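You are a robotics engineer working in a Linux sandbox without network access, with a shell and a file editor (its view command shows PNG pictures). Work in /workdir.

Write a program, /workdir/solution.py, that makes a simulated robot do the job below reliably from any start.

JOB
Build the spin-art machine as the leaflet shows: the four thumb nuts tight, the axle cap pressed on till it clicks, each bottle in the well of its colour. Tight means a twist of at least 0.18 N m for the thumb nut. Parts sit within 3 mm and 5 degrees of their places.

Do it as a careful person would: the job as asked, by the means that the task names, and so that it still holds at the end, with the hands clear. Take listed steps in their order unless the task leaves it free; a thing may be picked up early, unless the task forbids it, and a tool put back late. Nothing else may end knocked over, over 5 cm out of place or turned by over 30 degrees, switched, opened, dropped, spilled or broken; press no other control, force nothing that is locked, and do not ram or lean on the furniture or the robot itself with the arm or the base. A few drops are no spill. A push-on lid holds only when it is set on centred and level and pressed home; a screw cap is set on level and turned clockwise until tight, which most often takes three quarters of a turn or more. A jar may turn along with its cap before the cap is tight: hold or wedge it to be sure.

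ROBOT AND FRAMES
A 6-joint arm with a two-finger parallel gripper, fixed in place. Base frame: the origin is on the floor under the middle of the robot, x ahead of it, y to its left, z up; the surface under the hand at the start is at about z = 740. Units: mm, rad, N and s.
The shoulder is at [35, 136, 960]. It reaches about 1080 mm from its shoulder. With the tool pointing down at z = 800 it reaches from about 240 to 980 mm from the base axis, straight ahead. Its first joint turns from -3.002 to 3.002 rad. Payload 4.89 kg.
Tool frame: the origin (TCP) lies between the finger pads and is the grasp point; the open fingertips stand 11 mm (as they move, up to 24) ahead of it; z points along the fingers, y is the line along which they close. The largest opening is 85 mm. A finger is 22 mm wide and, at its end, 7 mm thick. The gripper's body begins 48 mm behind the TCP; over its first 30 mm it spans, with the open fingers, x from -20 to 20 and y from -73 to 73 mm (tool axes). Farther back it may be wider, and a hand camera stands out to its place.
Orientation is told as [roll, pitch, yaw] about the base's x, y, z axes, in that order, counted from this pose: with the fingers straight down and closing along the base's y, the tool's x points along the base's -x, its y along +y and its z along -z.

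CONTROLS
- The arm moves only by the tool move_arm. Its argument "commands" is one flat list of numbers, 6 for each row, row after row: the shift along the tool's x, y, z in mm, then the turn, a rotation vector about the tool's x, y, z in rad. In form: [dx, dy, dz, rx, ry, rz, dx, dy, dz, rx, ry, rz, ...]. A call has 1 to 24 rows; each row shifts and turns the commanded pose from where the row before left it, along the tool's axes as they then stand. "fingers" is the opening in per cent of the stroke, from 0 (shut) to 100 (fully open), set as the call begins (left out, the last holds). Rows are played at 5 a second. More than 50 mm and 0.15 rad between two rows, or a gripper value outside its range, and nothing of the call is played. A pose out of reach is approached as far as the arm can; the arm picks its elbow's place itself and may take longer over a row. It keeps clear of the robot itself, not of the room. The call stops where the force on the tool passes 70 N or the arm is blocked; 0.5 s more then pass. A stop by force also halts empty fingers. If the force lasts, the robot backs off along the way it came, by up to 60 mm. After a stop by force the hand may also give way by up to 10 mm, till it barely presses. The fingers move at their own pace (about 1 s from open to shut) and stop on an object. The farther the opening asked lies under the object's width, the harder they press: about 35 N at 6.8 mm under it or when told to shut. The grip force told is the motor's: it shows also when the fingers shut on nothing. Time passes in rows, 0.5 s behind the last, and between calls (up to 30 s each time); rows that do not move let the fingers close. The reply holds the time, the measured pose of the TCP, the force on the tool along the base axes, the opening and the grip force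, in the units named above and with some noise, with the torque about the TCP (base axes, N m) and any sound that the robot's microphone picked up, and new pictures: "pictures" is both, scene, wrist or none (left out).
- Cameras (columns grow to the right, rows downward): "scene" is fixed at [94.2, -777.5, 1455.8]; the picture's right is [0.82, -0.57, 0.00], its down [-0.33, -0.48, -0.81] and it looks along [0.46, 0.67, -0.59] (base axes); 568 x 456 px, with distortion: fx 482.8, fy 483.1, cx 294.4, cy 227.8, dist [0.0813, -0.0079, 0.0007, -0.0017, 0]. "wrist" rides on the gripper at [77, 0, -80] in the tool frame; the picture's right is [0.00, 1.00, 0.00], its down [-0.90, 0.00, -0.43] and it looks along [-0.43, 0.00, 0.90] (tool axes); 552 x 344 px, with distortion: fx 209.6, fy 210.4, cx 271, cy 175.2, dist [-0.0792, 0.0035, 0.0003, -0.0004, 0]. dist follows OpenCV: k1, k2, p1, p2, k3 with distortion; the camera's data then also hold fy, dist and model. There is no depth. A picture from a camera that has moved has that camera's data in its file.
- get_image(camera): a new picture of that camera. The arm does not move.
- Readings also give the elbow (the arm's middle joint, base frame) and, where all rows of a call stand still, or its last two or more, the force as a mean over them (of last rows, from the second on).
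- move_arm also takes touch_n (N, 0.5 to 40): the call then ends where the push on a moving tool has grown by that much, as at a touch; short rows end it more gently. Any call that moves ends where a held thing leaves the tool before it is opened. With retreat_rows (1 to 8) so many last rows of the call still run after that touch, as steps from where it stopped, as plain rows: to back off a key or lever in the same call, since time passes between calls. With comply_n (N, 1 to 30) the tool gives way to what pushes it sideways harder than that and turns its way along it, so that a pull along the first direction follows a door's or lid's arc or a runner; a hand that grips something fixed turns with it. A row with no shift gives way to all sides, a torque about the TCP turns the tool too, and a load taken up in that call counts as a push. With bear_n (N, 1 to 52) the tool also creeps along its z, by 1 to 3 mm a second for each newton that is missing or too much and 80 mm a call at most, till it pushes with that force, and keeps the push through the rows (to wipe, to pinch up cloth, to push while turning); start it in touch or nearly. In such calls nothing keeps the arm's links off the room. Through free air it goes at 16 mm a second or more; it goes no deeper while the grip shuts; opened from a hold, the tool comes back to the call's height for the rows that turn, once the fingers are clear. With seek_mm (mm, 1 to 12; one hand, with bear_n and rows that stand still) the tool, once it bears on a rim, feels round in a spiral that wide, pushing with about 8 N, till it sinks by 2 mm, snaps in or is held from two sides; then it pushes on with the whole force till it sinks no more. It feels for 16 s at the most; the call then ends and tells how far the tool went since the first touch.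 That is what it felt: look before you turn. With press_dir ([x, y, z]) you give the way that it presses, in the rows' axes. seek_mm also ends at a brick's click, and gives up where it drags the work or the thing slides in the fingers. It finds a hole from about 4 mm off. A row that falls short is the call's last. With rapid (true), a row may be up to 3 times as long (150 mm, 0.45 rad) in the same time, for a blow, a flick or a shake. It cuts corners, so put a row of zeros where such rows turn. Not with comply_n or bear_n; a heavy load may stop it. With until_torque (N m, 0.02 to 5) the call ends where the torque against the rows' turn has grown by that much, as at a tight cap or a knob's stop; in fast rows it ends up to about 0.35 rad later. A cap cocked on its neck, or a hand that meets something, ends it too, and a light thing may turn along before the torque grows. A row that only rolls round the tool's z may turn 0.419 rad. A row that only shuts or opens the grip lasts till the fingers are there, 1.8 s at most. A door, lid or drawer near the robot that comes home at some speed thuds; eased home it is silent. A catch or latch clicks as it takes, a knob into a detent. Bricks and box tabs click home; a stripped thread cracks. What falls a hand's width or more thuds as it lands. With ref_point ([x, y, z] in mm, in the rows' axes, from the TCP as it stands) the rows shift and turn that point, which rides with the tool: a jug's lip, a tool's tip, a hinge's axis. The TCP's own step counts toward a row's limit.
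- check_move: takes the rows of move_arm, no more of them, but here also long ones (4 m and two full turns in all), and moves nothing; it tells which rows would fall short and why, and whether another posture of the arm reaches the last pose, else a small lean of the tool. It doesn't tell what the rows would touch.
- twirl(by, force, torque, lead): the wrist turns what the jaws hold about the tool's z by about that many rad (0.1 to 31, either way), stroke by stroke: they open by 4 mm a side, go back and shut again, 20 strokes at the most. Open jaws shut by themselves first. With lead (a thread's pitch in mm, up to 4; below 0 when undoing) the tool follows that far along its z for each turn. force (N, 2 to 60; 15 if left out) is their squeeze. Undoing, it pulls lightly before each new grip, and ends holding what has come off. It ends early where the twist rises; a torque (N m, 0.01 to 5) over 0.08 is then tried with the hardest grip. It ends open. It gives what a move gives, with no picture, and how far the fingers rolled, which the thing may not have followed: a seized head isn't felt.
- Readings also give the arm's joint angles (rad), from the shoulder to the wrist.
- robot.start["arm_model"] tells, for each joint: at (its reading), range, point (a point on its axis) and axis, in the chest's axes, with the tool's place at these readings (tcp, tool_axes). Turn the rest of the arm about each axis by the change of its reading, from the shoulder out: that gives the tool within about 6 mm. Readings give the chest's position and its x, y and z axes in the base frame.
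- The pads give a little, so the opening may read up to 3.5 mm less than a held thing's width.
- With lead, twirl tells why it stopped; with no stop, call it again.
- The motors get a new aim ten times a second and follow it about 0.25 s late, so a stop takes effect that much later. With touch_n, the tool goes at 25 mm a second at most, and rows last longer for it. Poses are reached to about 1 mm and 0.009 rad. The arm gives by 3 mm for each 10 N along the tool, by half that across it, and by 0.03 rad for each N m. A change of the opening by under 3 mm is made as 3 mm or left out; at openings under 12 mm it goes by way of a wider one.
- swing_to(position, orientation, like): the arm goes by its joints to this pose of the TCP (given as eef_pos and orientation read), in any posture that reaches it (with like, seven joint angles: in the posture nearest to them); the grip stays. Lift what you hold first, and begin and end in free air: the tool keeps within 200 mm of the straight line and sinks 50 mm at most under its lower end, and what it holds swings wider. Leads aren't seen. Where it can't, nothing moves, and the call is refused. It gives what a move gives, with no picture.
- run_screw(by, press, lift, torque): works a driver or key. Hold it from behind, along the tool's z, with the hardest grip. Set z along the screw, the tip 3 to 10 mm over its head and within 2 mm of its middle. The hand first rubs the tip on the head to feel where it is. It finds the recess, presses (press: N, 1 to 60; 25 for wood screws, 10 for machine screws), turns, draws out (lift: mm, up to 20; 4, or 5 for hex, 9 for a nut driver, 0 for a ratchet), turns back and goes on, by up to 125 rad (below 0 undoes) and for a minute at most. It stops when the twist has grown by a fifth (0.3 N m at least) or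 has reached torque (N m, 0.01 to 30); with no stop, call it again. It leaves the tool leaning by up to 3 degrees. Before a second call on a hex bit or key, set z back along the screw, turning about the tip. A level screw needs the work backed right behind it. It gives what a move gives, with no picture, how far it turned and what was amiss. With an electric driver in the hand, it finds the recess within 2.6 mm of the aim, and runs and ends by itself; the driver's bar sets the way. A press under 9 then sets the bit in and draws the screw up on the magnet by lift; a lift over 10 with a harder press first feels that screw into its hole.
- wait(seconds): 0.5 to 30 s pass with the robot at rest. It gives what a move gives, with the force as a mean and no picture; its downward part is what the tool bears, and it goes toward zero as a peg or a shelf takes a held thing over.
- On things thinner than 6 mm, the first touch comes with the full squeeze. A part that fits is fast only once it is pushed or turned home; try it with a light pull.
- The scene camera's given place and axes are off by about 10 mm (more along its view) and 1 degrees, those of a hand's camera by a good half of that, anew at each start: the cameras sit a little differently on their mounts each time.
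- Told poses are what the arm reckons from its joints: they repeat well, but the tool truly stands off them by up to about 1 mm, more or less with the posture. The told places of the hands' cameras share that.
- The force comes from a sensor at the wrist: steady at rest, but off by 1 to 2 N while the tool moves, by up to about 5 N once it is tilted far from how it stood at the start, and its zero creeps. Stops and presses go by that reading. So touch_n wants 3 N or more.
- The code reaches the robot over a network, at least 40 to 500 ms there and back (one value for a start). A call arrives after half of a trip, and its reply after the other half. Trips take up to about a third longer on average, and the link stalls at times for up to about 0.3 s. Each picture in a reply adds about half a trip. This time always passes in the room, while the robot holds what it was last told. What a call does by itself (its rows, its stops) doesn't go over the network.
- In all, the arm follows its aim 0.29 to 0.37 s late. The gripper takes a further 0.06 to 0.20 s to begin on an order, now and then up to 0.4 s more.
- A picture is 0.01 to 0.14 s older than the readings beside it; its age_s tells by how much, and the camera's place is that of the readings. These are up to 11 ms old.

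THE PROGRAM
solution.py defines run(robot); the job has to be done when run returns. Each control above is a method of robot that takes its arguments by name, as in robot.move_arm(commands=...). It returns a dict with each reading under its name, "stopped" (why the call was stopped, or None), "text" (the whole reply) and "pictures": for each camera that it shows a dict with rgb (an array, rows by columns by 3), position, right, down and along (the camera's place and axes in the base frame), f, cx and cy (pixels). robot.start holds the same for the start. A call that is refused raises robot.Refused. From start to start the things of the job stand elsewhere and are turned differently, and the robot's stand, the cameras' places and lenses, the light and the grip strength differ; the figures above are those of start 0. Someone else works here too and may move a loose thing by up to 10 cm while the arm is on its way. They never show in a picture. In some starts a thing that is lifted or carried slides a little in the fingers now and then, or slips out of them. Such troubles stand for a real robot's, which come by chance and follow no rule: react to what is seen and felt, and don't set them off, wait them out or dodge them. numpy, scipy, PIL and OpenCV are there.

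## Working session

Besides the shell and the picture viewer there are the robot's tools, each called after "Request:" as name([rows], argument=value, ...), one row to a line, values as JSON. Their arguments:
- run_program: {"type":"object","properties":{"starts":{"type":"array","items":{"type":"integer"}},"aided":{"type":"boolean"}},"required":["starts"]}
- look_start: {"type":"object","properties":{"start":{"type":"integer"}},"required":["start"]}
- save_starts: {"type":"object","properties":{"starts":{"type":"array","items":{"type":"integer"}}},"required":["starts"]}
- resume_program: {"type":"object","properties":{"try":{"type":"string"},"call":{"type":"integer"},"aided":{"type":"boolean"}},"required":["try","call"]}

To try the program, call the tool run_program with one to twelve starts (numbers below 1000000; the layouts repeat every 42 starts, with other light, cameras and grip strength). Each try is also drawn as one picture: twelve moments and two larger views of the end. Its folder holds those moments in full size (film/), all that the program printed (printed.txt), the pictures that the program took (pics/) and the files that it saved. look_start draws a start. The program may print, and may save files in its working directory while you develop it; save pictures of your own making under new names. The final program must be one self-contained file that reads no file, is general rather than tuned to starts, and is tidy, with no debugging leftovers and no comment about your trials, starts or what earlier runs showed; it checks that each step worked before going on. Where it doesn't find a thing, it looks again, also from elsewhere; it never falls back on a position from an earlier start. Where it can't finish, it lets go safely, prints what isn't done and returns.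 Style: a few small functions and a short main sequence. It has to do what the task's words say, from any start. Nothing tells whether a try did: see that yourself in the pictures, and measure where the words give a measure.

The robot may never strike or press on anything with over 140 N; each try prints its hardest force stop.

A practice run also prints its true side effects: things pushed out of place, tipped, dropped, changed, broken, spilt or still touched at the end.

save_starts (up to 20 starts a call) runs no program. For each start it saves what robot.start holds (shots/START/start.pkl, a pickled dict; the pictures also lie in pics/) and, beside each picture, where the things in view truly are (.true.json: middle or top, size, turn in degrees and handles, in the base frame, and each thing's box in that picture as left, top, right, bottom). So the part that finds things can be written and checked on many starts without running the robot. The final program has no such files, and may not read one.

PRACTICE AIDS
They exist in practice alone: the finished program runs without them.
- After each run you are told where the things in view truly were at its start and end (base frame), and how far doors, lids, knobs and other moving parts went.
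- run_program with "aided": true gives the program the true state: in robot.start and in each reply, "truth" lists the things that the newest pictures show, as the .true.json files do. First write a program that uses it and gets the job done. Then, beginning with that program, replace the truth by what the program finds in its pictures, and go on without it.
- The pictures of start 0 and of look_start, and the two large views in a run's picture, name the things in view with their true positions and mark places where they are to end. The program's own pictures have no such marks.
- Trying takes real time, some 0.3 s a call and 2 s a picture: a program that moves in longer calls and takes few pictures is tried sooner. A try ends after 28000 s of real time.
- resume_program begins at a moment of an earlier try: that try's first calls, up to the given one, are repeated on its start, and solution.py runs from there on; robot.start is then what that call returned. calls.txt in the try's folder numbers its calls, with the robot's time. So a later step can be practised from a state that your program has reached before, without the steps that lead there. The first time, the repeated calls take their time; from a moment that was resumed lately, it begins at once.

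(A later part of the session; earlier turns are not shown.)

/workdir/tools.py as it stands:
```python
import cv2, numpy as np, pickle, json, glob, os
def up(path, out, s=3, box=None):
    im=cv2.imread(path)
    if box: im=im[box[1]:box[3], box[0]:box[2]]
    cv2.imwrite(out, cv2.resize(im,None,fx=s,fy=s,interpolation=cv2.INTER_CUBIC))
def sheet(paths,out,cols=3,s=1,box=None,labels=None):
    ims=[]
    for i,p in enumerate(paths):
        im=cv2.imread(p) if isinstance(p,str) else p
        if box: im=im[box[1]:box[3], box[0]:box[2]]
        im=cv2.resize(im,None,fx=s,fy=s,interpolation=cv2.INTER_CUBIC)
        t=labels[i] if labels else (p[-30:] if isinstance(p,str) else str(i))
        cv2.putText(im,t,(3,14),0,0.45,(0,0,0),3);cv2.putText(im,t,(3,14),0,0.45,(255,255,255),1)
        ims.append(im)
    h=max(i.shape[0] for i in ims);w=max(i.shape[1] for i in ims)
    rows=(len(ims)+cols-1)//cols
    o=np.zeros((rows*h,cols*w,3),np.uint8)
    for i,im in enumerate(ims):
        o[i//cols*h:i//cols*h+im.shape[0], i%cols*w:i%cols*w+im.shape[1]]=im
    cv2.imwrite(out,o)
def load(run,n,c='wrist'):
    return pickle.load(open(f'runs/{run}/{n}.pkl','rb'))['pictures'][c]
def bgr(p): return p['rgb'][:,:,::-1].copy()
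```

View /workdir/v/a.png

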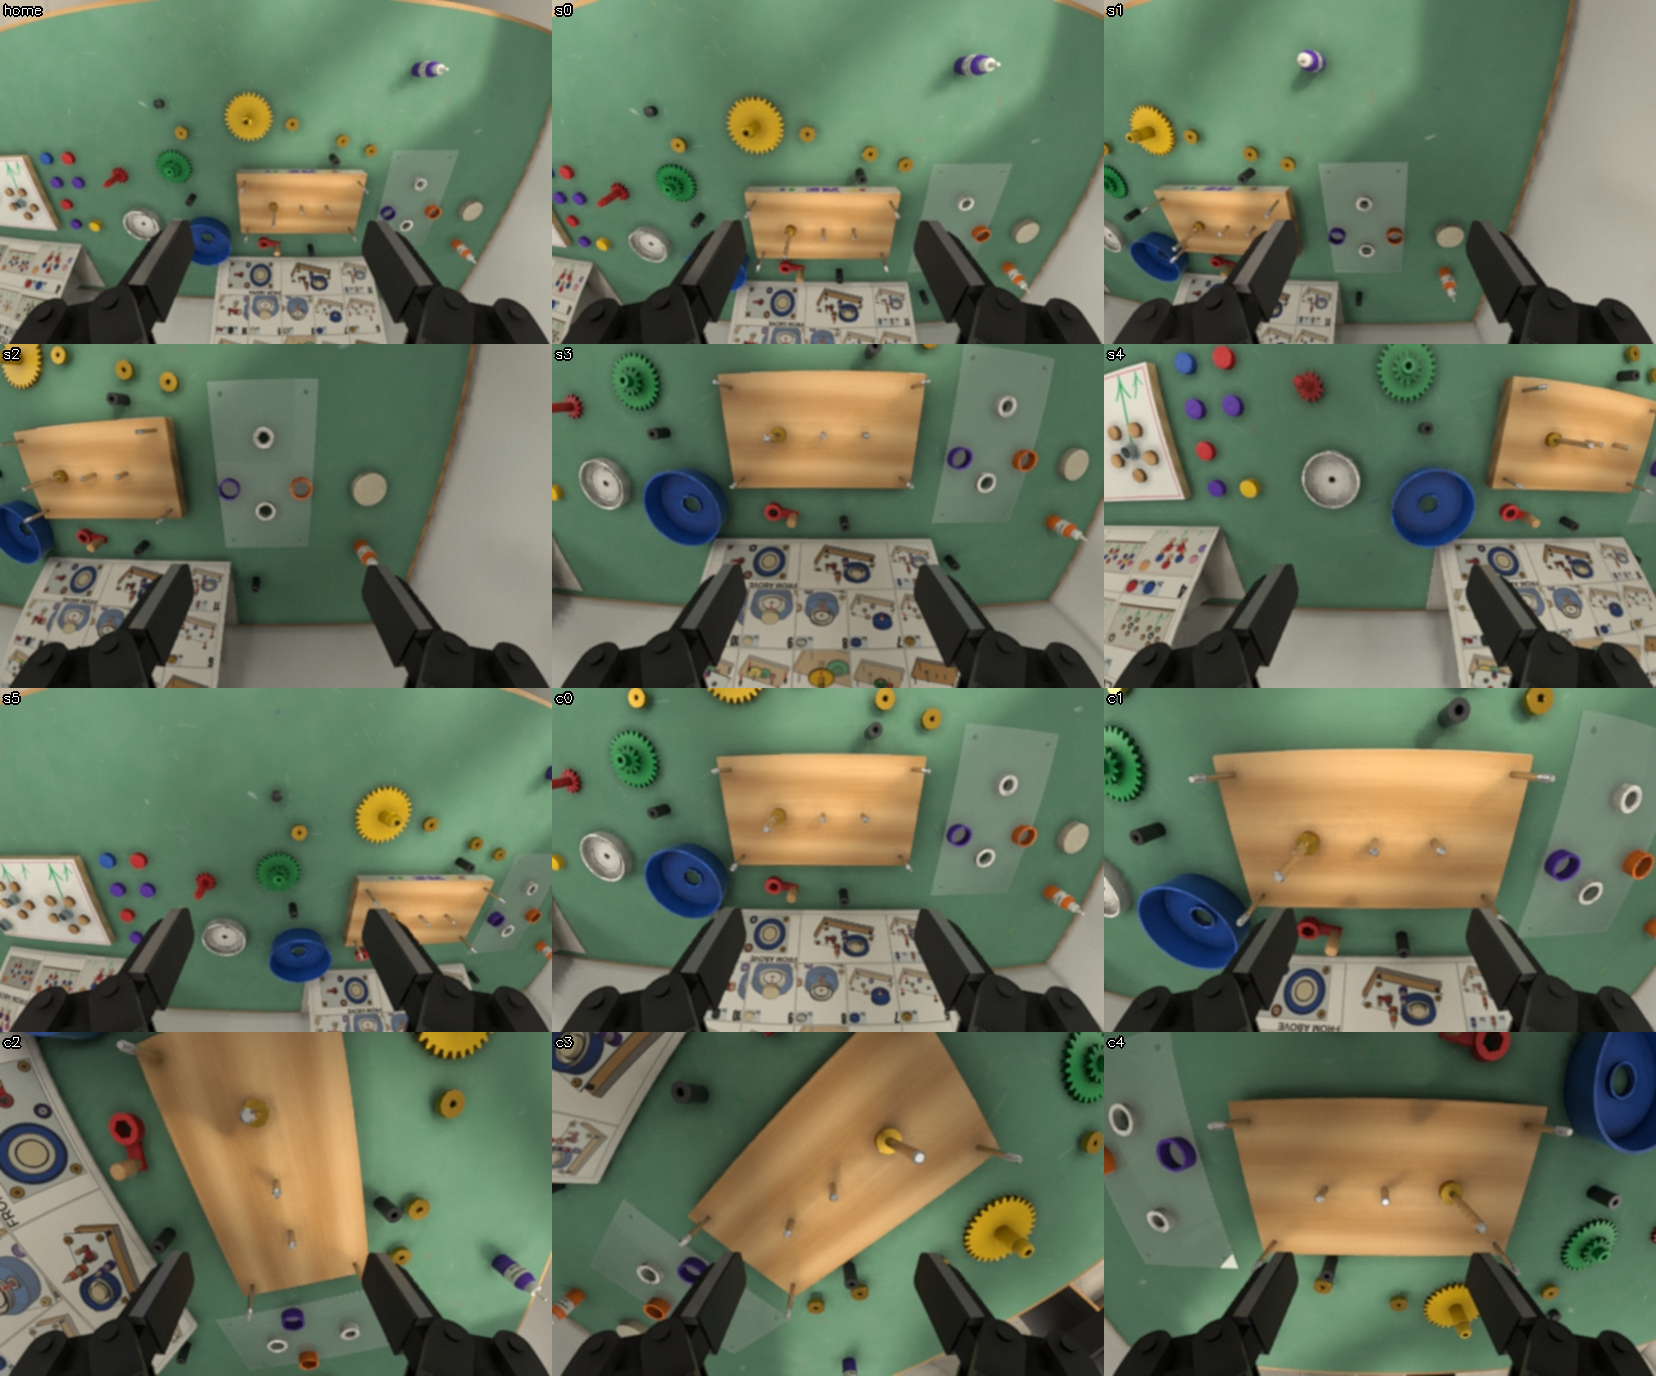

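View /workdir/v/b.png

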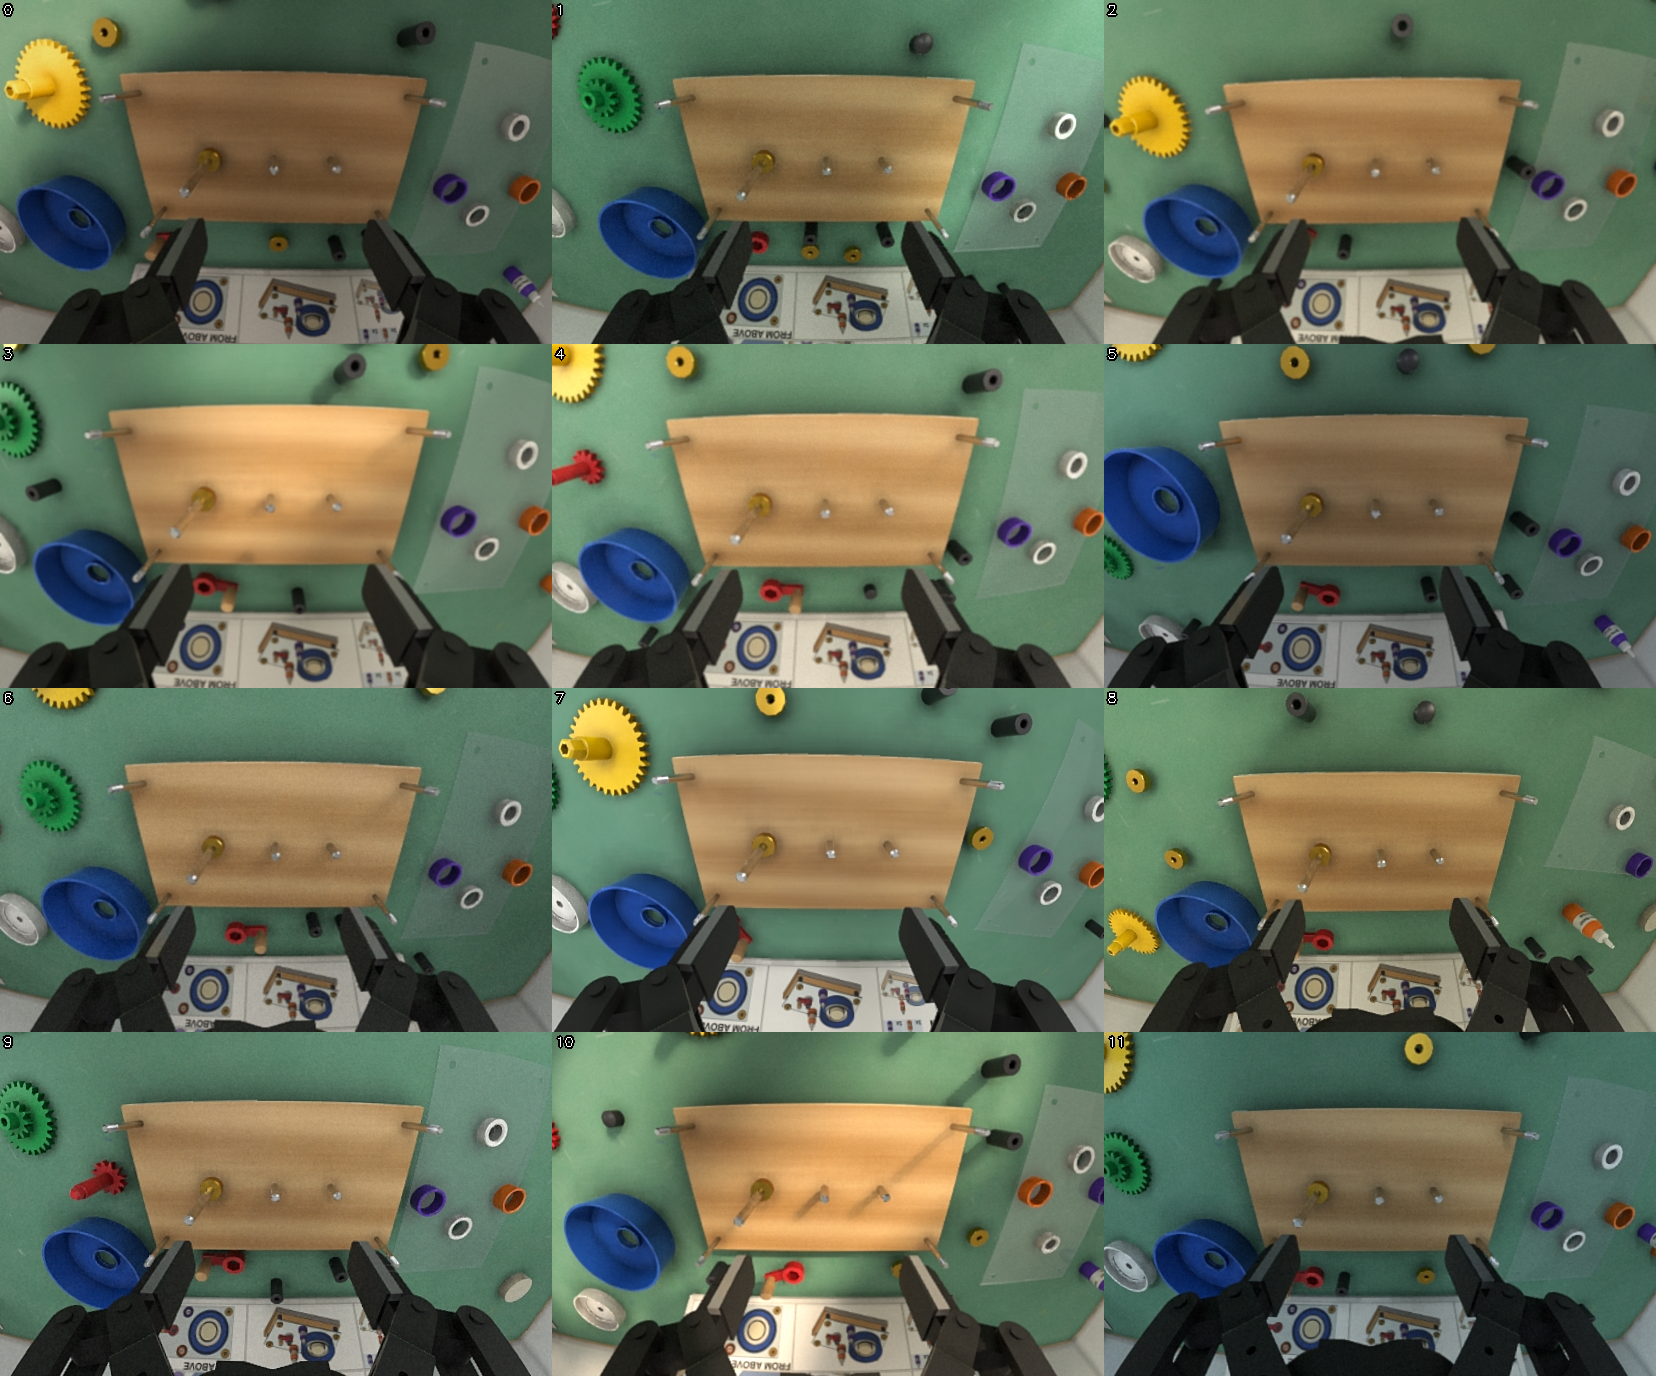

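```bash
cd /workdir; cat > vis0.py <<'EOF'
import numpy as np, cv2
from scipy.spatial.transform import Rotation as Rot
from scipy.optimize import least_squares
from scipy.ndimage import map_coordinates
class View:
    def __init__(s,pic,fix=np.zeros(6)):
        s.pic=pic; s.img=pic['rgb'].astype(np.float32)
        s.K=np.array([[pic['f'],0,pic['cx']],[0,pic.get('fy',pic['f']),pic['cy']],[0,0,1.]]); s.dist=np.array(pic['dist'],float)
        s.set(fix)
    def set(s,fix):
        A=Rot.from_matrix(np.array([s.pic['right'],s.pic['down'],s.pic['along']])).as_matrix()
        s.eye=np.array(s.pic['position'])+fix[:3]@A; s.axes=Rot.from_rotvec(np.array(fix[3:6])/100).as_matrix()@A; return s
    def project(s,P):
        q=(np.asarray(P,float)-s.eye)@s.axes.T
        z=np.maximum(q[...,2],1e-3)
        x,y=q[...,0]/z,q[...,1]/z;k1,k2,p1,p2,k3=s.dist;r=np.minimum(x*x+y*y,4.5);g=1+k1*r+k2*r*r+k3*r**3
        return np.stack([s.K[0,2]+s.K[0,0]*(x*g+2*p1*x*y+p2*(r+2*x*x)),s.K[1,2]+s.K[1,1]*(y*g+p1*(r+2*y*y)+2*p2*x*y)],-1)
    def rays(s,uv):
        n=cv2.undistortPointsIter(np.array(uv,float).reshape(-1,1,2),s.K,s.dist,None,None,(3,50,1e-4)).reshape(-1,2)
        return np.c_[n,np.ones(len(n))]@s.axes
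    def on_plane(s,uv,z):
        d=s.rays(uv);return s.eye+d*((z-s.eye[2])/d[:,2:])
    def sample(s,uv,img=None):
        img=s.img if img is None else img
        sh=uv.shape[:-1]; u=uv.reshape(-1,2)[:,::-1].T
        if img.ndim==2: return map_coordinates(img,u,order=1,mode='nearest').reshape(sh)
        return np.stack([map_coordinates(img[...,c],u,order=1,mode='nearest') for c in range(img.shape[2])],-1).reshape(sh+(img.shape[2],))
    def inside(s,uv,m=3):
        return (uv[...,0]>m)&(uv[...,0]<s.img.shape[1]-1-m)&(uv[...,1]>m)&(uv[...,1]<s.img.shape[0]-1-m)
def rz(a): return np.array([[np.cos(a),-np.sin(a),0],[np.sin(a),np.cos(a),0],[0,0,1]])
def board(W=80,L=140):
    P=[];N=[]
    for s in (-1,1):
        for y in np.arange(-132,133,4): P.append((s*W,y,0));N.append((s,0,0))
        for x in np.arange(-72,73,4): P.append((x,s*L,0));N.append((0,s,0))
    return np.array(P,float),np.array(N,float)
def normals(v,P,N):
    uv=v.project(P);T=np.cross(N,[0,0,1]);t=v.project(P+T*.2)-uv;n=np.c_[t[:,1],-t[:,0]];n/=np.linalg.norm(n,axis=1)[:,None]
    n*=np.sign(((v.project(P+N*.2)-uv)*n).sum(1))[:,None]
    return uv,n
def wood_edges(v,P,N,reach):
    uv,n=normals(v,P,N)
    s=np.arange(-reach-4,reach+4.01,0.5)
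    c=v.sample(uv[:,None]+n[:,None]*s[None,:,None])
    w=(c[...,0]-c[...,1]); q=w/(c[...,0]+c[...,1]+10)
    d=w[:,:-4]-w[:,4:]; d=d[:,6:-6]; s2=s[8:-8]
    ok=(q[:,:-16]>0.03)&(q[:,16:]<-0.06)&(c[:,16:,2]<c[:,16:,1])
    k=np.argmax(d*ok,1);i=np.arange(len(P));good=ok[i,k]&v.inside(uv,reach+4)&(k>0)&(k<len(s2)-1)
    k=np.clip(k,1,len(s2)-2);a,b,c_=d[i,k-1],d[i,k],d[i,k+1]
    off=s2[k]+0.5*np.clip(0.5*(a-c_)/np.minimum(a-2*b+c_,-1e-6),-1,1)
    return uv+n*off[:,None],n,good
def calibrate(pics,xy,free=(),z=762,W=80,L=140,verbose=False):
    V=[View(p) for p in pics]
    x=np.r_[np.zeros(6),xy,0,0,z,W,L]
    idx=list(range(10))+list(free)
    def world(x):
        P,N=board(x[11],x[12]);R=rz(x[8]/100);return P@R.T+[x[6],x[7],x[10]],N@R.T
    for reach in (20,10,4,2.5):
        P,N=world(x);E=[wood_edges(v.set(x),P,N,reach) for v in V]
        def res(y,split=False):
            xx=x.copy();xx[idx]=y;P,N=world(xx)
            r=[(((v.set(xx).project(P)-e)*n).sum(1)+xx[9])[g] for v,(e,n,g) in zip(V,E)]
            return r if split else np.concatenate(r+[xx[:6]*0.02,xx[9:10]*0.5])
        o=least_squares(res,x[idx],loss='soft_l1',f_scale=max(0.3,reach/10));x[idx]=o.x
    r=res(o.x,True)
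    return x,[(len(a),round(float(np.median(abs(a))),2)) for a in r]
EOF
cat > t1.py <<'EOF'
from vis0 import *
from tools import *
np.set_printoptions(precision=2,suppress=True,linewidth=200)
for i in range(12):
    run=f'008_start{i}';xy=eval(open(f'runs/{run}/printed.txt').readline())[0]
    pics=[load(run,f'c{k}') for k in range(5)]
    x,r=calibrate(pics,xy);print(i,x[:10],r)
EOF
time python3 t1.py
```

```text
0 [ -3.92  -1.58   8.57   0.01   2.34  -3.03 608.22  40.25  -5.2    0.02] [(206, 0.11), (195, 0.14), (160, 0.16), (181, 0.15), (200, 0.16)]
1 [  0.32  -5.27   3.48   1.41   1.27  -2.68 607.45 141.09  -3.44   0.21] [(207, 0.15), (198, 0.14), (172, 0.18), (186, 0.15), (206, 0.16)]
2 [-32.12   3.26   4.65   0.26 -15.61  30.99 760.51 192.9   36.14   0.28] [(206, 0.14), (191, 0.16), (169, 0.16), (180, 0.17), (195, 0.15)]
3 [ 12.26   0.97  17.08  -0.02   9.9  -18.89 757.68 189.43 -21.29   0.28] [(206, 0.1), (194, 0.14), (155, 0.1), (177, 0.18), (192, 0.12)]
4 [ 17.97  -2.2   11.67   0.62   9.76 -19.87 708.88  90.35 -21.54   0.24] [(206, 0.16), (205, 0.16), (165, 0.15), (183, 0.13), (200, 0.13)]
5 [ -4.21  -4.06   8.6    0.87  -6.83  15.84 706.98  91.7   18.2    0.19] [(207, 0.13), (200, 0.14), (168, 0.12), (186, 0.16), (198, 0.15)]
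6 [  4.85  -3.67  -1.     0.47   1.5   -3.35 657.19 190.61  -4.51   0.18] [(207, 0.18), (196, 0.15), (174, 0.16), (190, 0.16), (196, 0.2)]
7 [  6.13   0.87  11.25  -0.82   2.22  -5.5  707.59  91.07  -7.19  -0.02] [(207, 0.09), (194, 0.1), (163, 0.1), (186, 0.09), (196, 0.08)]
8 [ 11.12   0.94  -1.85   1.19   6.37 -16.52 756.58  38.52 -17.56   0.06] [(206, 0.1), (184, 0.14), (176, 0.15), (181, 0.12), (198, 0.19)]
9 [ -2.35   2.89   5.25   0.56  -1.69   3.08 707.51 191.21   3.01   0.1 ] [(207, 0.13), (184, 0.2), (158, 0.13), (178, 0.14), (193, 0.15)]
10 [-13.19  -4.89  -0.03   0.12  -5.61  12.42 609.55 139.42  13.24   0.11] [(206, 0.09), (205, 0.16), (170, 0.13), (191, 0.15), (191, 0.18)]
11 [  3.13   6.64  -0.38   0.35   0.84  -2.44 660.4  140.36  -2.7    0.07] [(208, 0.12), (188, 0.16), (168, 0.13), (178, 0.16), (195, 0.13)]
real	0m4.243s
user	0m7.508s
sys	0m0.112s
```

```bash
cd /workdir; sed -i 's/good=ok\[i,k\]&v.inside/good=ok[i,k]\&(((v.eye-P)*N).sum(1)<-2)\&v.inside/' vis0.py; cat > t1.py <<'EOF'
from vis0 import *
from tools import *
np.set_printoptions(precision=2,suppress=True,linewidth=200)
for i in range(12):
    run=f'008_start{i}';xy=eval(open(f'runs/{run}/printed.txt').readline())[0]
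    pics=[load(run,f'c{k}') for k in range(5)]+[load(run,f's{k}') for k in range(6)]
    x,r=calibrate(pics,xy);print(i,x[:10],[b for a,b in r])
run='008_start0'
pics=[load(run,f'c{k}') for k in range(5)]+[load(run,f's{k}') for k in range(6)]+[load('006_start0',f'{n}{k}') for n in ['ax1','ax3','crank'] for k in range(3)]
x,r=calibrate(pics,(607,40),free=(10,11,12));print(x,r)
x,r=calibrate(pics,(607,40),free=(10,));print(x,r)
EOF
time python3 t1.py
```

```text
0 [ -6.79  -1.37   8.51   0.05   0.42   1.72 608.59  40.2   -0.07   0.05] [0.09, 0.12, 0.16, 0.21, 0.22, 0.16, 0.46, 0.12, 0.16, 0.12, 0.2]
1 [ -1.85  -4.75   3.97   1.2   -0.07   0.49 607.39 141.09   0.03   0.03] [0.11, 0.14, 0.17, 0.14, 0.12, 0.13, 0.21, 0.12, 0.16, 0.12, 0.09]
2 [ -3.62  -3.81   1.63   0.71   0.29  -1.26 758.51 191.14   0.26   0.27] [0.3, 0.17, 0.15, 0.18, 0.15, 0.18, 0.12, 0.14, 0.14, 0.24, 0.36]
3 [ -2.62   0.21  16.83  -0.04   0.69   0.24 759.13 188.82  -0.04   0.23] [0.1, 0.14, 0.1, 0.19, 0.14, 0.13, 0.26, 0.13, 0.12, 0.11, 0.13]
4 [  1.86  -4.18  10.78   0.69   0.47  -0.48 708.9   90.16  -0.05   0.22] [0.15, 0.15, 0.16, 0.19, 0.18, 0.19, 0.3, 0.14, 0.14, 0.11, 0.11]
5 [ 10.41  -3.47   9.06   0.71   1.21  -0.35 707.84  91.78   0.14   0.14] [0.18, 0.2, 0.18, 0.17, 0.15, 0.2, 0.32, 0.11, 0.17, 0.14, 0.25]
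6 [  1.41  -3.41  -0.69   0.29  -0.42   0.74 656.94 190.51  -0.01   0.04] [0.17, 0.17, 0.17, 0.14, 0.2, 0.17, 0.28, 0.11, 0.12, 0.12, 0.12]
7 [  1.21   0.25  11.22  -0.67  -0.79   1.11 707.06  90.91   0.07  -0.04] [0.11, 0.14, 0.08, 0.08, 0.11, 0.09, 0.16, 0.1, 0.12, 0.12, 0.07]
8 [ -1.88   0.91  -1.73   0.81  -1.13  -0.59 755.81  40.28   0.09  -0.04] [0.12, 0.15, 0.17, 0.14, 0.18, 0.22, 0.39, 0.15, 0.34, 0.21, 0.31]
9 [ -0.32   3.13   5.53   0.43  -0.43   0.24 707.55 191.09  -0.09  -0.02] [0.16, 0.24, 0.13, 0.13, 0.13, 0.17, 0.28, 0.11, 0.17, 0.15, 0.11]
10 [ -1.98  -5.31  -0.16  -0.11   0.19   0.54 609.01 140.26   0.02   0.04] [0.11, 0.13, 0.1, 0.2, 0.21, 0.15, 0.27, 0.12, 0.16, 0.12, 0.28]
11 [  1.58   6.48  -0.38   0.36  -0.21   0.09 660.35 140.48   0.04  -0.01] [0.13, 0.19, 0.16, 0.13, 0.13, 0.28, 0.47, 0.22, 0.15, 0.14, 0.28]
[ -6.63   0.38   4.53   0.09   0.46   1.71 608.61  40.23  -0.11  -0.07 766.77  80.06 140.02] [(206, 0.11), (193, 0.15), (159, 0.19), (181, 0.24), (200, 0.23), (101, 0.16), (66, 0.44), (143, 0.11), (207, 0.16), (161, 0.16), (63, 0.29), (179, 0.19), (114, 0.31), (137, 0.37), (182, 0.18), (116, 0.14), (127, 0.34), (0, nan), (39, 0.18), (38, 0.11)]
[ -6.65   0.38   4.51   0.1    0.46   1.71 608.62  40.22  -0.11  -0.03 766.78  80.   140.  ] [(206, 0.11), (193, 0.15), (159, 0.19), (181, 0.22), (200, 0.25), (101, 0.13), (66, 0.46), (143, 0.1), (207, 0.16), (161, 0.16), (63, 0.3), (179, 0.19), (114, 0.3), (137, 0.37), (182, 0.16), (116, 0.14), (127, 0.33), (0, nan), (39, 0.16), (38, 0.09)]
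numpy/_core/fromnumeric.py:3860: RuntimeWarning: Mean of empty slice.
  return _methods._mean(a, axis=axis, dtype=dtype,
numpy/_core/_methods.py:144: RuntimeWarning: invalid value encountered in scalar divide
  ret = ret.dtype.type(ret / rcount)

real	0m6.993s
user	0m13.168s
sys	0m0.167s
```

```bash
cd /workdir; cat >> vis0.py <<'EOF'

def radius(t,a):
    r,n=t[0],t[4] if len(t)>4 else 0
    if n==0: return np.full(np.shape(a),r)
    u=np.abs((a*n/2/np.pi+0.5)%1-0.5)
    if n==6: return r/np.cos(u*np.pi/3)
    return np.interp(u,[0.09,0.2,0.33],[r,r-2.8,r-6.3])
def outline(shape,pose,eye):
    """shape: tubes (r, r_in, z0, z1, n)"""
    c=np.array([pose[0],pose[1],pose[2]]);R=rz(pose[3]);e=(eye-c)@R
    P=[];T=[];I=[]
    for k,t in enumerate(shape):
        n=t[4] if len(t)>4 else 0
        a=np.linspace(0,2*np.pi,int(max(36,t[0]*(4 if n<7 else 12))),endpoint=False)+0.01
        def ring(r,a,z): return np.c_[r*np.cos(a),r*np.sin(a),np.full(len(a),z)]
        for j,(f,z) in enumerate([(lambda a:radius(t,a),t[3]),(lambda a:radius(t,a),t[2]),(lambda a:t[1]+0*a,t[3])]):
            if j==2 and t[1]<=0: continue
            p=ring(f(a),a,z);P.append(p);T.append(ring(f(a+1e-3),a+1e-3,z)-p);I+=[k*4+j]*len(a)
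        d=np.hypot(e[0],e[1])
        if n==0 and d>t[0]:
            z=np.arange(t[2]+1,t[3]-0.9,1.5)
            for sg in(-1,1):
                b=np.arctan2(e[1],e[0])+sg*np.arccos(t[0]/d)
                P.append(np.c_[np.full(len(z),t[0]*np.cos(b)),np.full(len(z),t[0]*np.sin(b)),z]);T.append(np.tile([0,0,1.],(len(z),1)));I+=[k*4+3]*len(z)
    P=np.vstack(P);T=np.vstack(T);T/=np.linalg.norm(T,axis=1)[:,None]
    d=e-P;d/=np.linalg.norm(d,axis=1)[:,None]
    Q=P[:,None]+d[:,None]*np.r_[0.7:10:0.7,10:100:1.5][None,:,None]
    rr=np.hypot(Q[...,0],Q[...,1]);aa=np.arctan2(Q[...,1],Q[...,0]);vis=np.ones(len(P),bool)
    for t in shape: vis&=~((rr<radius(t,aa)-0.15)&(rr>t[1]+0.15)&(Q[...,2]>t[2])&(Q[...,2]<t[3])).any(1)
    return P@R.T+c,T@R.T,vis,np.array(I)
def px_normals(v,P,T):
    uv=v.project(P);t=v.project(P+T*.2)-uv;n=np.c_[t[:,1],-t[:,0]];return uv,n/np.maximum(np.linalg.norm(n,axis=1),1e-9)[:,None]
def grad_edges(v,P,T,reach):
    uv,n=px_normals(v,P,T)
    s=np.arange(-reach-1,reach+1.01,0.5)
    c=v.sample(uv[:,None]+n[:,None]*s[None,:,None],cv2.GaussianBlur(v.img,(0,0),0.7))
    d=np.linalg.norm(c[:,:-2]-c[:,2:],axis=2);s2=s[1:-1]
    k=np.argmax(d,1);i=np.arange(len(P));good=v.inside(uv,reach+2)&(k>0)&(k<len(s2)-1)
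    k=np.clip(k,1,len(s2)-2);a,b,c_=d[i,k-1],d[i,k],d[i,k+1]
    off=s2[k]+0.5*np.clip(0.5*(a-c_)/np.minimum(a-2*b+c_,-1e-6),-1,1)
    return uv+n*off[:,None],n,good*np.clip(b/15,0,1)
def draw(v,P,s=5,w=None,col=(0,255,255)):
    uv=v.project(P);lo=np.maximum(uv.min(0)-8,0).astype(int);hi=np.minimum(uv.max(0)+8,[551,343]).astype(int)
    if w: s=min(w/(hi-lo).max(),9)
    im=v.img[lo[1]:hi[1],lo[0]:hi[0],::-1];im=np.clip(im*min(2.5,240/np.percentile(im,99)),0,255).astype(np.uint8)
    im=cv2.resize(im,None,fx=s,fy=s,interpolation=cv2.INTER_CUBIC)
    for p in uv: cv2.circle(im,tuple(np.round(((p-lo+0.5)*s-0.5)*4).astype(int)),2,col,-1,cv2.LINE_AA,2)
    return im
EOF
cat > t2.py <<'EOF'
from vis0 import *
from tools import *
import sys
np.set_printoptions(precision=2,suppress=True,linewidth=200)
fix=np.array([-6.65,0.38,4.51,0.1,0.46,1.71])
def measure(names,mk,x,pose,yawn=0,run='006_start0',reaches=(4,3,2,2,1.5)):
    V=[View(load(run,n),fix) for n in names];x=np.array(x,float);pose=np.array(pose,float)
    if yawn:
        best=[]
        for a in np.linspace(0,2*np.pi/yawn,24,endpoint=False):
            pose[3]=a;P,T,vis,I=outline(mk(x),pose,V[0].eye);best.append((grad_edges(V[0],P[vis],T[vis],1)[2].mean(),a))
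        pose[3]=max(best)[1]
    x0=x.copy()
    for it,reach in enumerate(reaches):
        sh=mk(x);D=[]
        for v in V:
            P,T,vis,I=outline(sh,pose,v.eye);D.append((P,I,vis,grad_edges(v,P[vis],T[vis],reach)))
        def res(y):
            s2=mk(y[3:]);r=[]
            for v,(P,I,vis,(e,n,w)) in zip(V,D):
                q=(P-pose[:3]);rr=np.hypot(q[:,0],q[:,1]);r2=rr.copy();z=q[:,2].copy()
                for k,(t0,t1) in enumerate(zip(sh,s2)):
                    for j in range(4):
                        m=I==k*4+j;r2[m]+=(t1[1]-t0[1]) if j==2 else (t1[0]-t0[0])
                        if j<3: z[m]=t1[2] if j==1 else t1[3]
                q=np.c_[q[:,:2]*(r2/rr)[:,None],z]@rz(y[2]-pose[3]).T+[y[0],y[1],pose[2]]
                r.append(((v.project(q[vis])-e)*n).sum(1)*w)
            return np.concatenate(r+[(y[3:]-x0)*(0.1 if it else 10),[(y[2]-pose[3])*(0.1 if yawn else 1e3)]])
        o=least_squares(res,np.r_[pose[:2],pose[3],x],loss='cauchy',f_scale=0.5);pose[:2]=o.x[:2];pose[3]=o.x[2];x=o.x[3:]
    print(names[0],pose[:2],np.degrees(pose[3]).round(1),x,np.median(abs(o.fun)).round(2))
    out=[]
    for v in V:
        P,T,vis,I=outline(mk(x),pose,v.eye);out.append(draw(v,P[vis],w=420))
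    return out
N=lambda n:[f'{n}{k}' for k in range(3)]
if __name__=='__main__':
  ims=[]
  ims+=measure(N('spindle'),lambda x:[(x[0],0,0,x[1],12),(x[2],0,x[1],x[3]),(x[4],0,x[3],x[5],6)],[19.6,8,7.5,49,5,57],[382,-232,740,0],12)
  ims+=measure(N('double'),lambda x:[(x[0],0,0,x[1],28),(x[2],0,x[1],x[3],12),(x[4],x[6],x[3],x[5])],[42,8,19.6,17,9,30,4.5],[394,-378,740,0],4)
  ims+=measure(N('yellow'),lambda x:[(x[0],0,0,x[1],32),(x[2],0,x[1],x[3]),(x[4],x[6],x[3],x[5],6)],[47.5,8,10.5,36,8,51,4.5],[534,-203,740,0],2)
  ims+=measure(N('turn'),lambda x:[(x[0],x[1],0,x[2]),(x[3],x[4],x[5],x[6]),(44,x[7],0,x[5])],[46,43,20,31,29,7,10,6],[740,-416,740,0])
  sheet(ims,'v/a.png',3)
  ims=[]
  ims+=measure(N('guard'),lambda x:[(x[0],x[1],0,x[2]),(x[3],x[4],0,x[5]),(66,20,0,2)],[68,65,40,20,18,7],[708,-229,740,0])
  ims+=measure(N('spacer'),lambda x:[(x[0],x[1],0,x[2])],[9,4,32],[444,40,740,0])
  ims+=measure(N('coverA'),lambda x:[(x[0],x[1],x[2],x[3])],[17,11,4,12],[688,320,740,0])
  ims+=measure(N('coverB'),lambda x:[(x[0],x[1],x[2],x[3])],[17,11,4,12],[566,320,740,0])
  sheet(ims,'v/b.png',3)
EOF
time python3 t2.py
```

```text
spindle0 [ 382.86 -231.42] 6.4 [20.74  6.52  7.39 47.35  4.04 56.54] 0.43
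double0 [ 394.03 -378.21] 11.7 [41.53  8.05 20.81 17.35  8.61 29.32  4.38] 0.21
yellow0 [ 534.06 -203.03] 81.9 [47.73  7.18 10.91 34.6   7.29 50.62  4.15] 0.26
turn0 [ 740.17 -416.4 ] 0.0 [45.89 45.88 20.32 31.51 31.34  8.12 11.3   5.73] 0.24
guard0 [ 709.04 -229.23] -0.0 [68.25 65.07 39.61 15.8  15.64  9.81] 0.19
spacer0 [444.28  40.68] 0.0 [ 8.66  3.31 31.28] 0.27
coverA0 [690.12 319.45] -0.0 [16.91 11.83  4.49 12.52] 0.2
coverB0 [566.2  318.07] 0.0 [17.32 11.75  4.17 14.2 ] 0.13
real	0m5.094s
user	0m8.076s
sys	0m0.230s
```

View /workdir/v/a.png

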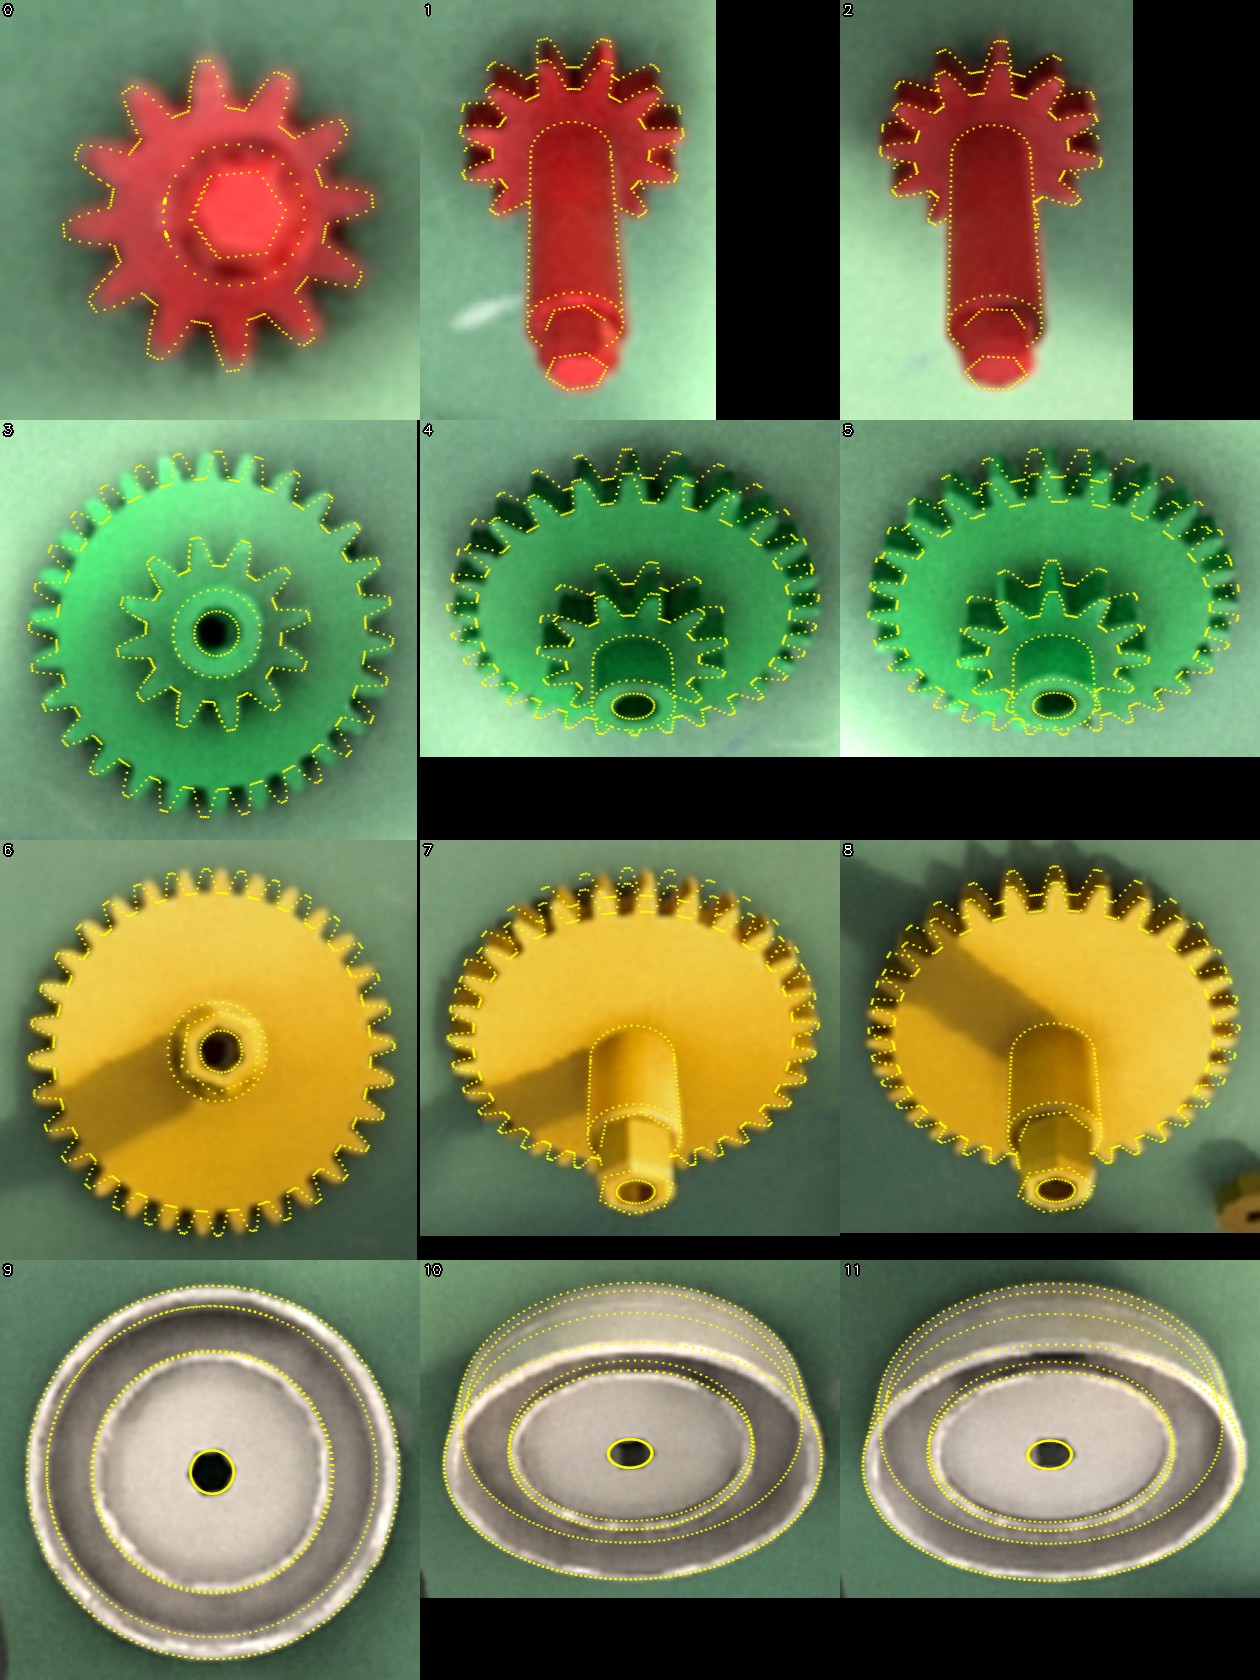

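View /workdir/v/b.png

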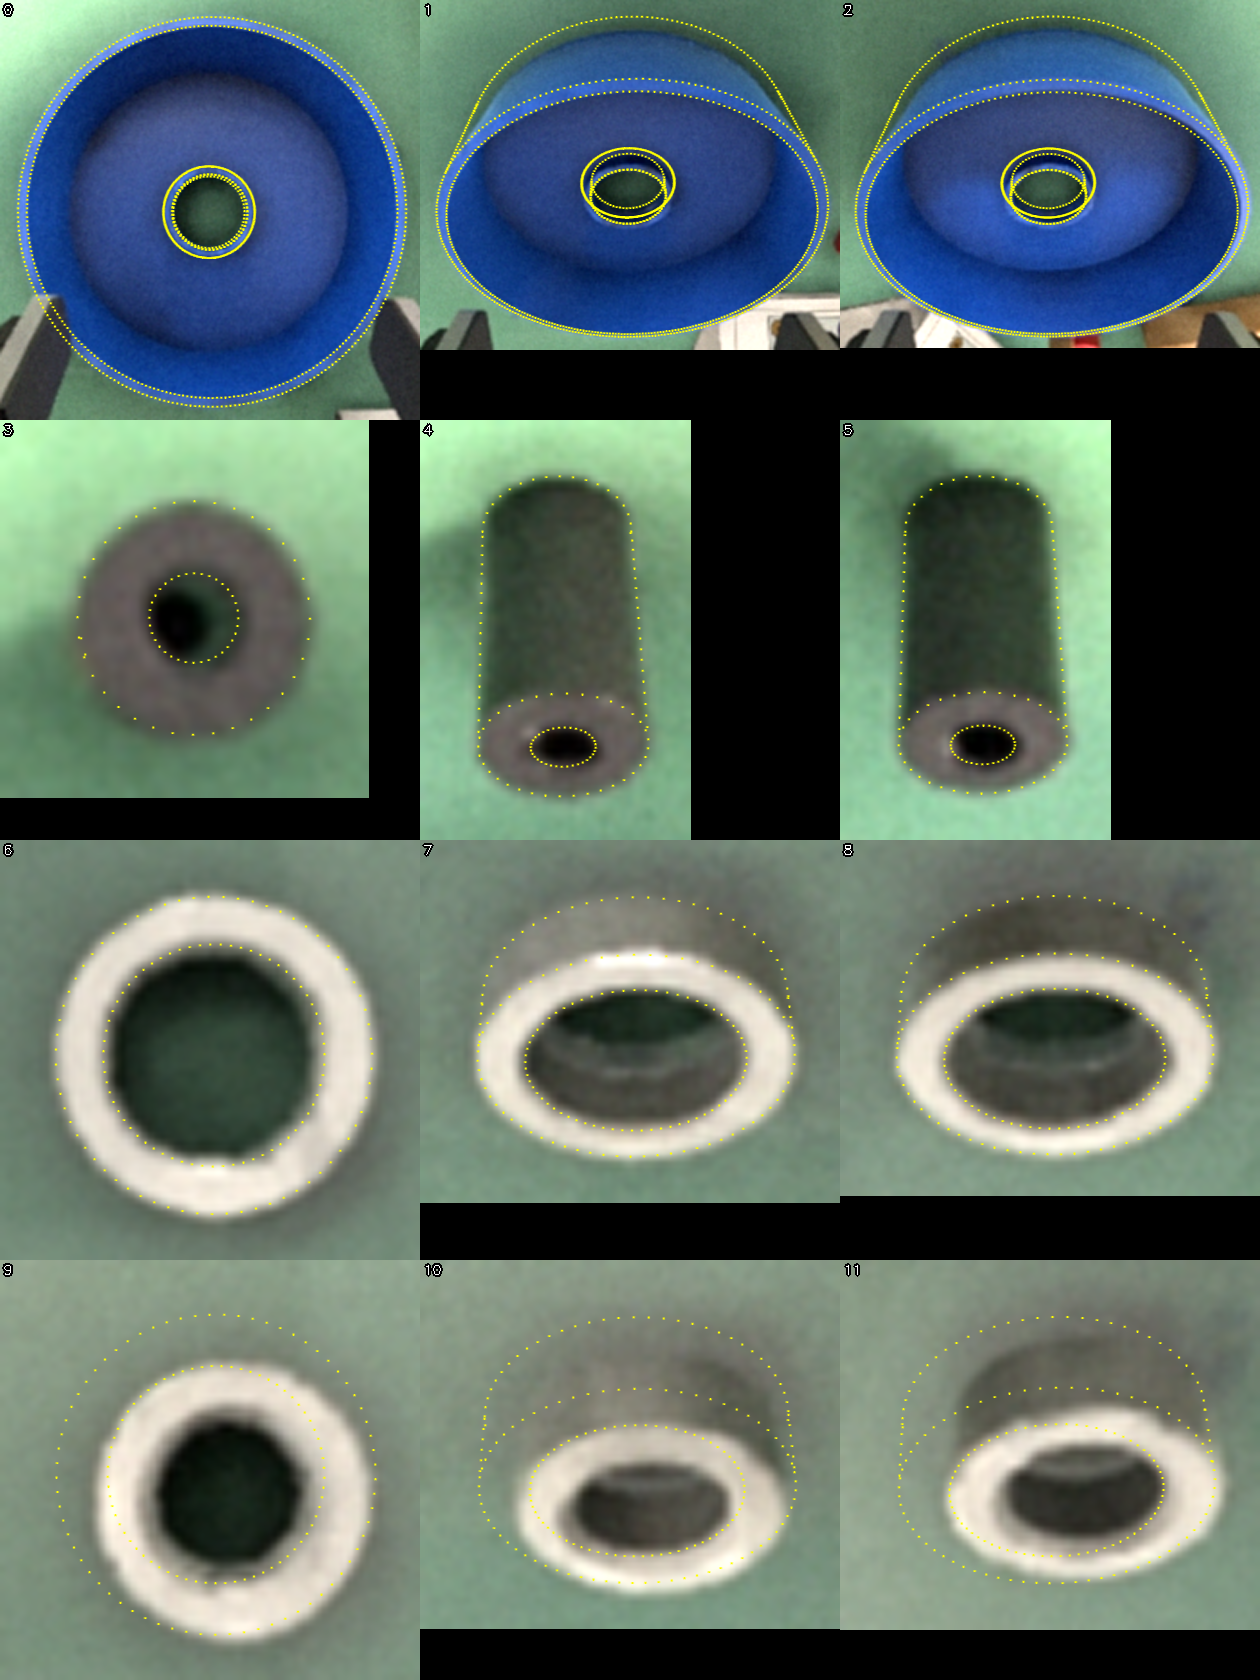

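```bash
cd /workdir; cat > t3.py <<'EOF'
from t2 import *
ims=[]
ims+=measure(N('double'),lambda x:[(x[0],0,0,x[1],26),(x[2],0,x[1],x[3],12),(x[4],x[6],x[3],x[5])],[42,8,20.8,17.5,8.6,29.3,4.4],[394,-378,740,0],2)[1:2]
ims+=measure(N('yellow'),lambda x:[(x[0],0,0,x[1],30),(x[2],0,x[1],x[3]),(x[4],x[6],x[3],x[5],6)],[47.8,8,10.9,35,7.5,50.6,4.2],[534,-203,740,0],6)[1:2]
ims+=measure(N('coverB'),lambda x:[(x[0],x[1],x[2],x[3])],[14.5,8.5,4,12],[570,319.5,740,0])[1:2]
ims+=measure(N('coverA')+N('coverB'),lambda x:[(x[0],x[1],x[2],x[3])],[17,14.3,4,20],[645,260,740,0],reaches=(7,5,3,2,2))[2:3]
ims+=measure(N('coverA')+N('coverB'),lambda x:[(x[0],x[1],x[2],x[3])],[17,14.3,4,20],[645,380,740,0],reaches=(7,5,3,2,2))[4:5]
ims+=measure(N('spacer'),lambda x:[(x[0],x[1],x[2],x[3])],[13,3.5,4,13],[453,-13,740,0])[1:3]
ims+=measure(N('cap'),lambda x:[(x[0],0,0,x[1])],[9,15],[294,-85,740,0],reaches=(7,5,3,2,2))[1:2]
ims+=measure(N('canvas'),lambda x:[(x[0],0,0,x[1])],[28,16],[391,486,740,0])[1:2]
ims+=measure(N('bottle'),lambda x:[(x[0],0,0,x[1]),(x[2],0,x[3],x[4]),(x[5],0,x[4],x[6])],[13.5,48,8,55,66,3,80],[353,352,740,0])[1:2]
ims+=measure(N('crank'),lambda x:[(x[0],x[1],0,x[2])],[15,9,14],[735.5,-77.5,740,0])[1:2]
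ims+=measure(N('crank'),lambda x:[(x[0],0,x[1],x[2])],[8,6,39],[739,-113,740,0])[1:2]
sheet(ims,'v/a.png',4)
ims=[]
B=N('ax1')+N('ax3')
ims+=measure(B,lambda x:[(x[0],0,x[1],x[2]),(x[3],0,x[2],x[4])],[11,26,36,4,100],[608.6,-21,740,0])[1:3]
ims+=measure(B,lambda x:[(x[0],0,x[1],x[2])],[4,26,52],[608.6,42,740,0])[4:5]
ims+=measure(B,lambda x:[(x[0],0,x[1],x[2])],[4,26,52],[608.6,99,740,0])[4:5]
ims+=measure(N('ax1')+N('crank'),lambda x:[(x[0],0,x[1],x[2])],[3,26,76],[608.6+66,40.2-126,740,0],reaches=(6,5,3,2,2))[3:5]
ims+=measure(N('ax1')+N('crank')+N('yellow'),lambda x:[(x[0],0,x[1],x[2])],[3,26,76],[608.6-66,40.2-126,740,0],reaches=(6,5,3,2,2))[0:1]
ims+=measure(N('ax3'),lambda x:[(x[0],0,x[1],x[2])],[3,26,76],[608.6+66,40.2+126,740,0],reaches=(6,5,3,2,2))[1:2]
sheet(ims,'v/b.png',4)
EOF
time python3 t3.py
```

```text
double0 [ 394.02 -378.34] 44.3 [41.62  7.28 20.79 17.23  8.6  29.25  4.31] 0.34
yellow0 [ 534.2  -203.11] 22.2 [47.74  7.44 10.84 34.4   7.18 50.58  4.16] 0.3
coverB0 [568.97 319.8 ] 0.0 [14.78  8.56  4.64 14.5 ] 0.27
coverA0 [648.97 260.35] 0.0 [16.54 13.66  3.57 19.18] 0.36
coverA0 [649.04 379.35] 0.0 [14.23 14.19  1.01 19.51] 0.31
spacer0 [453.48 -12.63] -0.0 [12.76  3.24  4.13 11.81] 0.33
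cap0 [298.71 -80.56] -0.0 [ 8.78 12.57] 0.19
canvas0 [391.52 485.96] -0.0 [28.03 14.99] 0.3
bottle0 [353.59 352.52] -0.0 [13.73 41.63  8.13 53.12 63.31  2.23 79.2 ] 0.35
crank0 [735.52 -77.7 ] -0.0 [14.95  8.36 13.83] 0.22
crank0 [ 739.29 -113.25] -0.0 [ 7.98  7.18 37.95] 0.21
ax10 [608.43 -20.82] 0.0 [10.79 27.4  36.65  3.76 97.75] 0.19
ax10 [608.38  42.48] 0.0 [ 3.6  27.35 55.71] 0.24
ax10 [608.57 100.06] -0.0 [ 3.69 27.43 51.79] 0.25
ax10 [670.89 -86.1 ] 0.0 [ 0.   27.14 75.37] 0.24
ax10 [543.55 -86.05] -0.0 [ 1.76 29.45 75.82] 0.0Traceback (most recent call last):
  File "/workdir/t3.py", line 21, in <module>
    ims+=measure(N('ax1')+N('crank')+N('yellow'),lambda x:[(x[0],0,x[1],x[2])],[3,26,76],[608.6-66,40.2-126,740,0],reaches=(6,5,3,2,2))[0:1]
         ~~~~~~~^^^^^^^^^^^^^^^^^^^^^^^^^^^^^^^^^^^^^^^^^^^^^^^^^^^^^^^^^^^^^^^^^^^^^^^^^^^^^^^^^^^^^^^^^^^^^^^^^^^^^^^^^^^^^^^^^^^^^^^
  File "/workdir/t2.py", line 33, in measure
    P,T,vis,I=outline(mk(x),pose,v.eye);out.append(draw(v,P[vis],w=420))
                                                   ~~~~^^^^^^^^^^^^^^^^
  File "/workdir/vis0.py", line 111, in draw
    im=v.img[lo[1]:hi[1],lo[0]:hi[0],::-1];im=np.clip(im*min(2.5,240/np.percentile(im,99)),0,255).astype(np.uint8)
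                                                                     ~~~~~~~~~~~~~^^^^^^^
    return _quantile_unchecked(
        a, q, axis, out, overwrite_input, method, keepdims, weights)
    return _ureduce(a,
                    func=_quantile_ureduce_func,
    ...<5 lines>...
                    overwrite_input=overwrite_input,
                    method=method)
    r = func(a, **kwargs)
    result = _quantile(arr,
                       quantiles=q,
    ...<2 lines>...
                       out=out,
                       weights=wgt)
    slices_having_nans = np.isnan(arr[-1, ...])
                                  ~~~^^^^^^^^^
IndexError: index -1 is out of bounds for axis 0 with size 0

real	0m6.165s
user	0m7.491s
sys	0m0.241s
```

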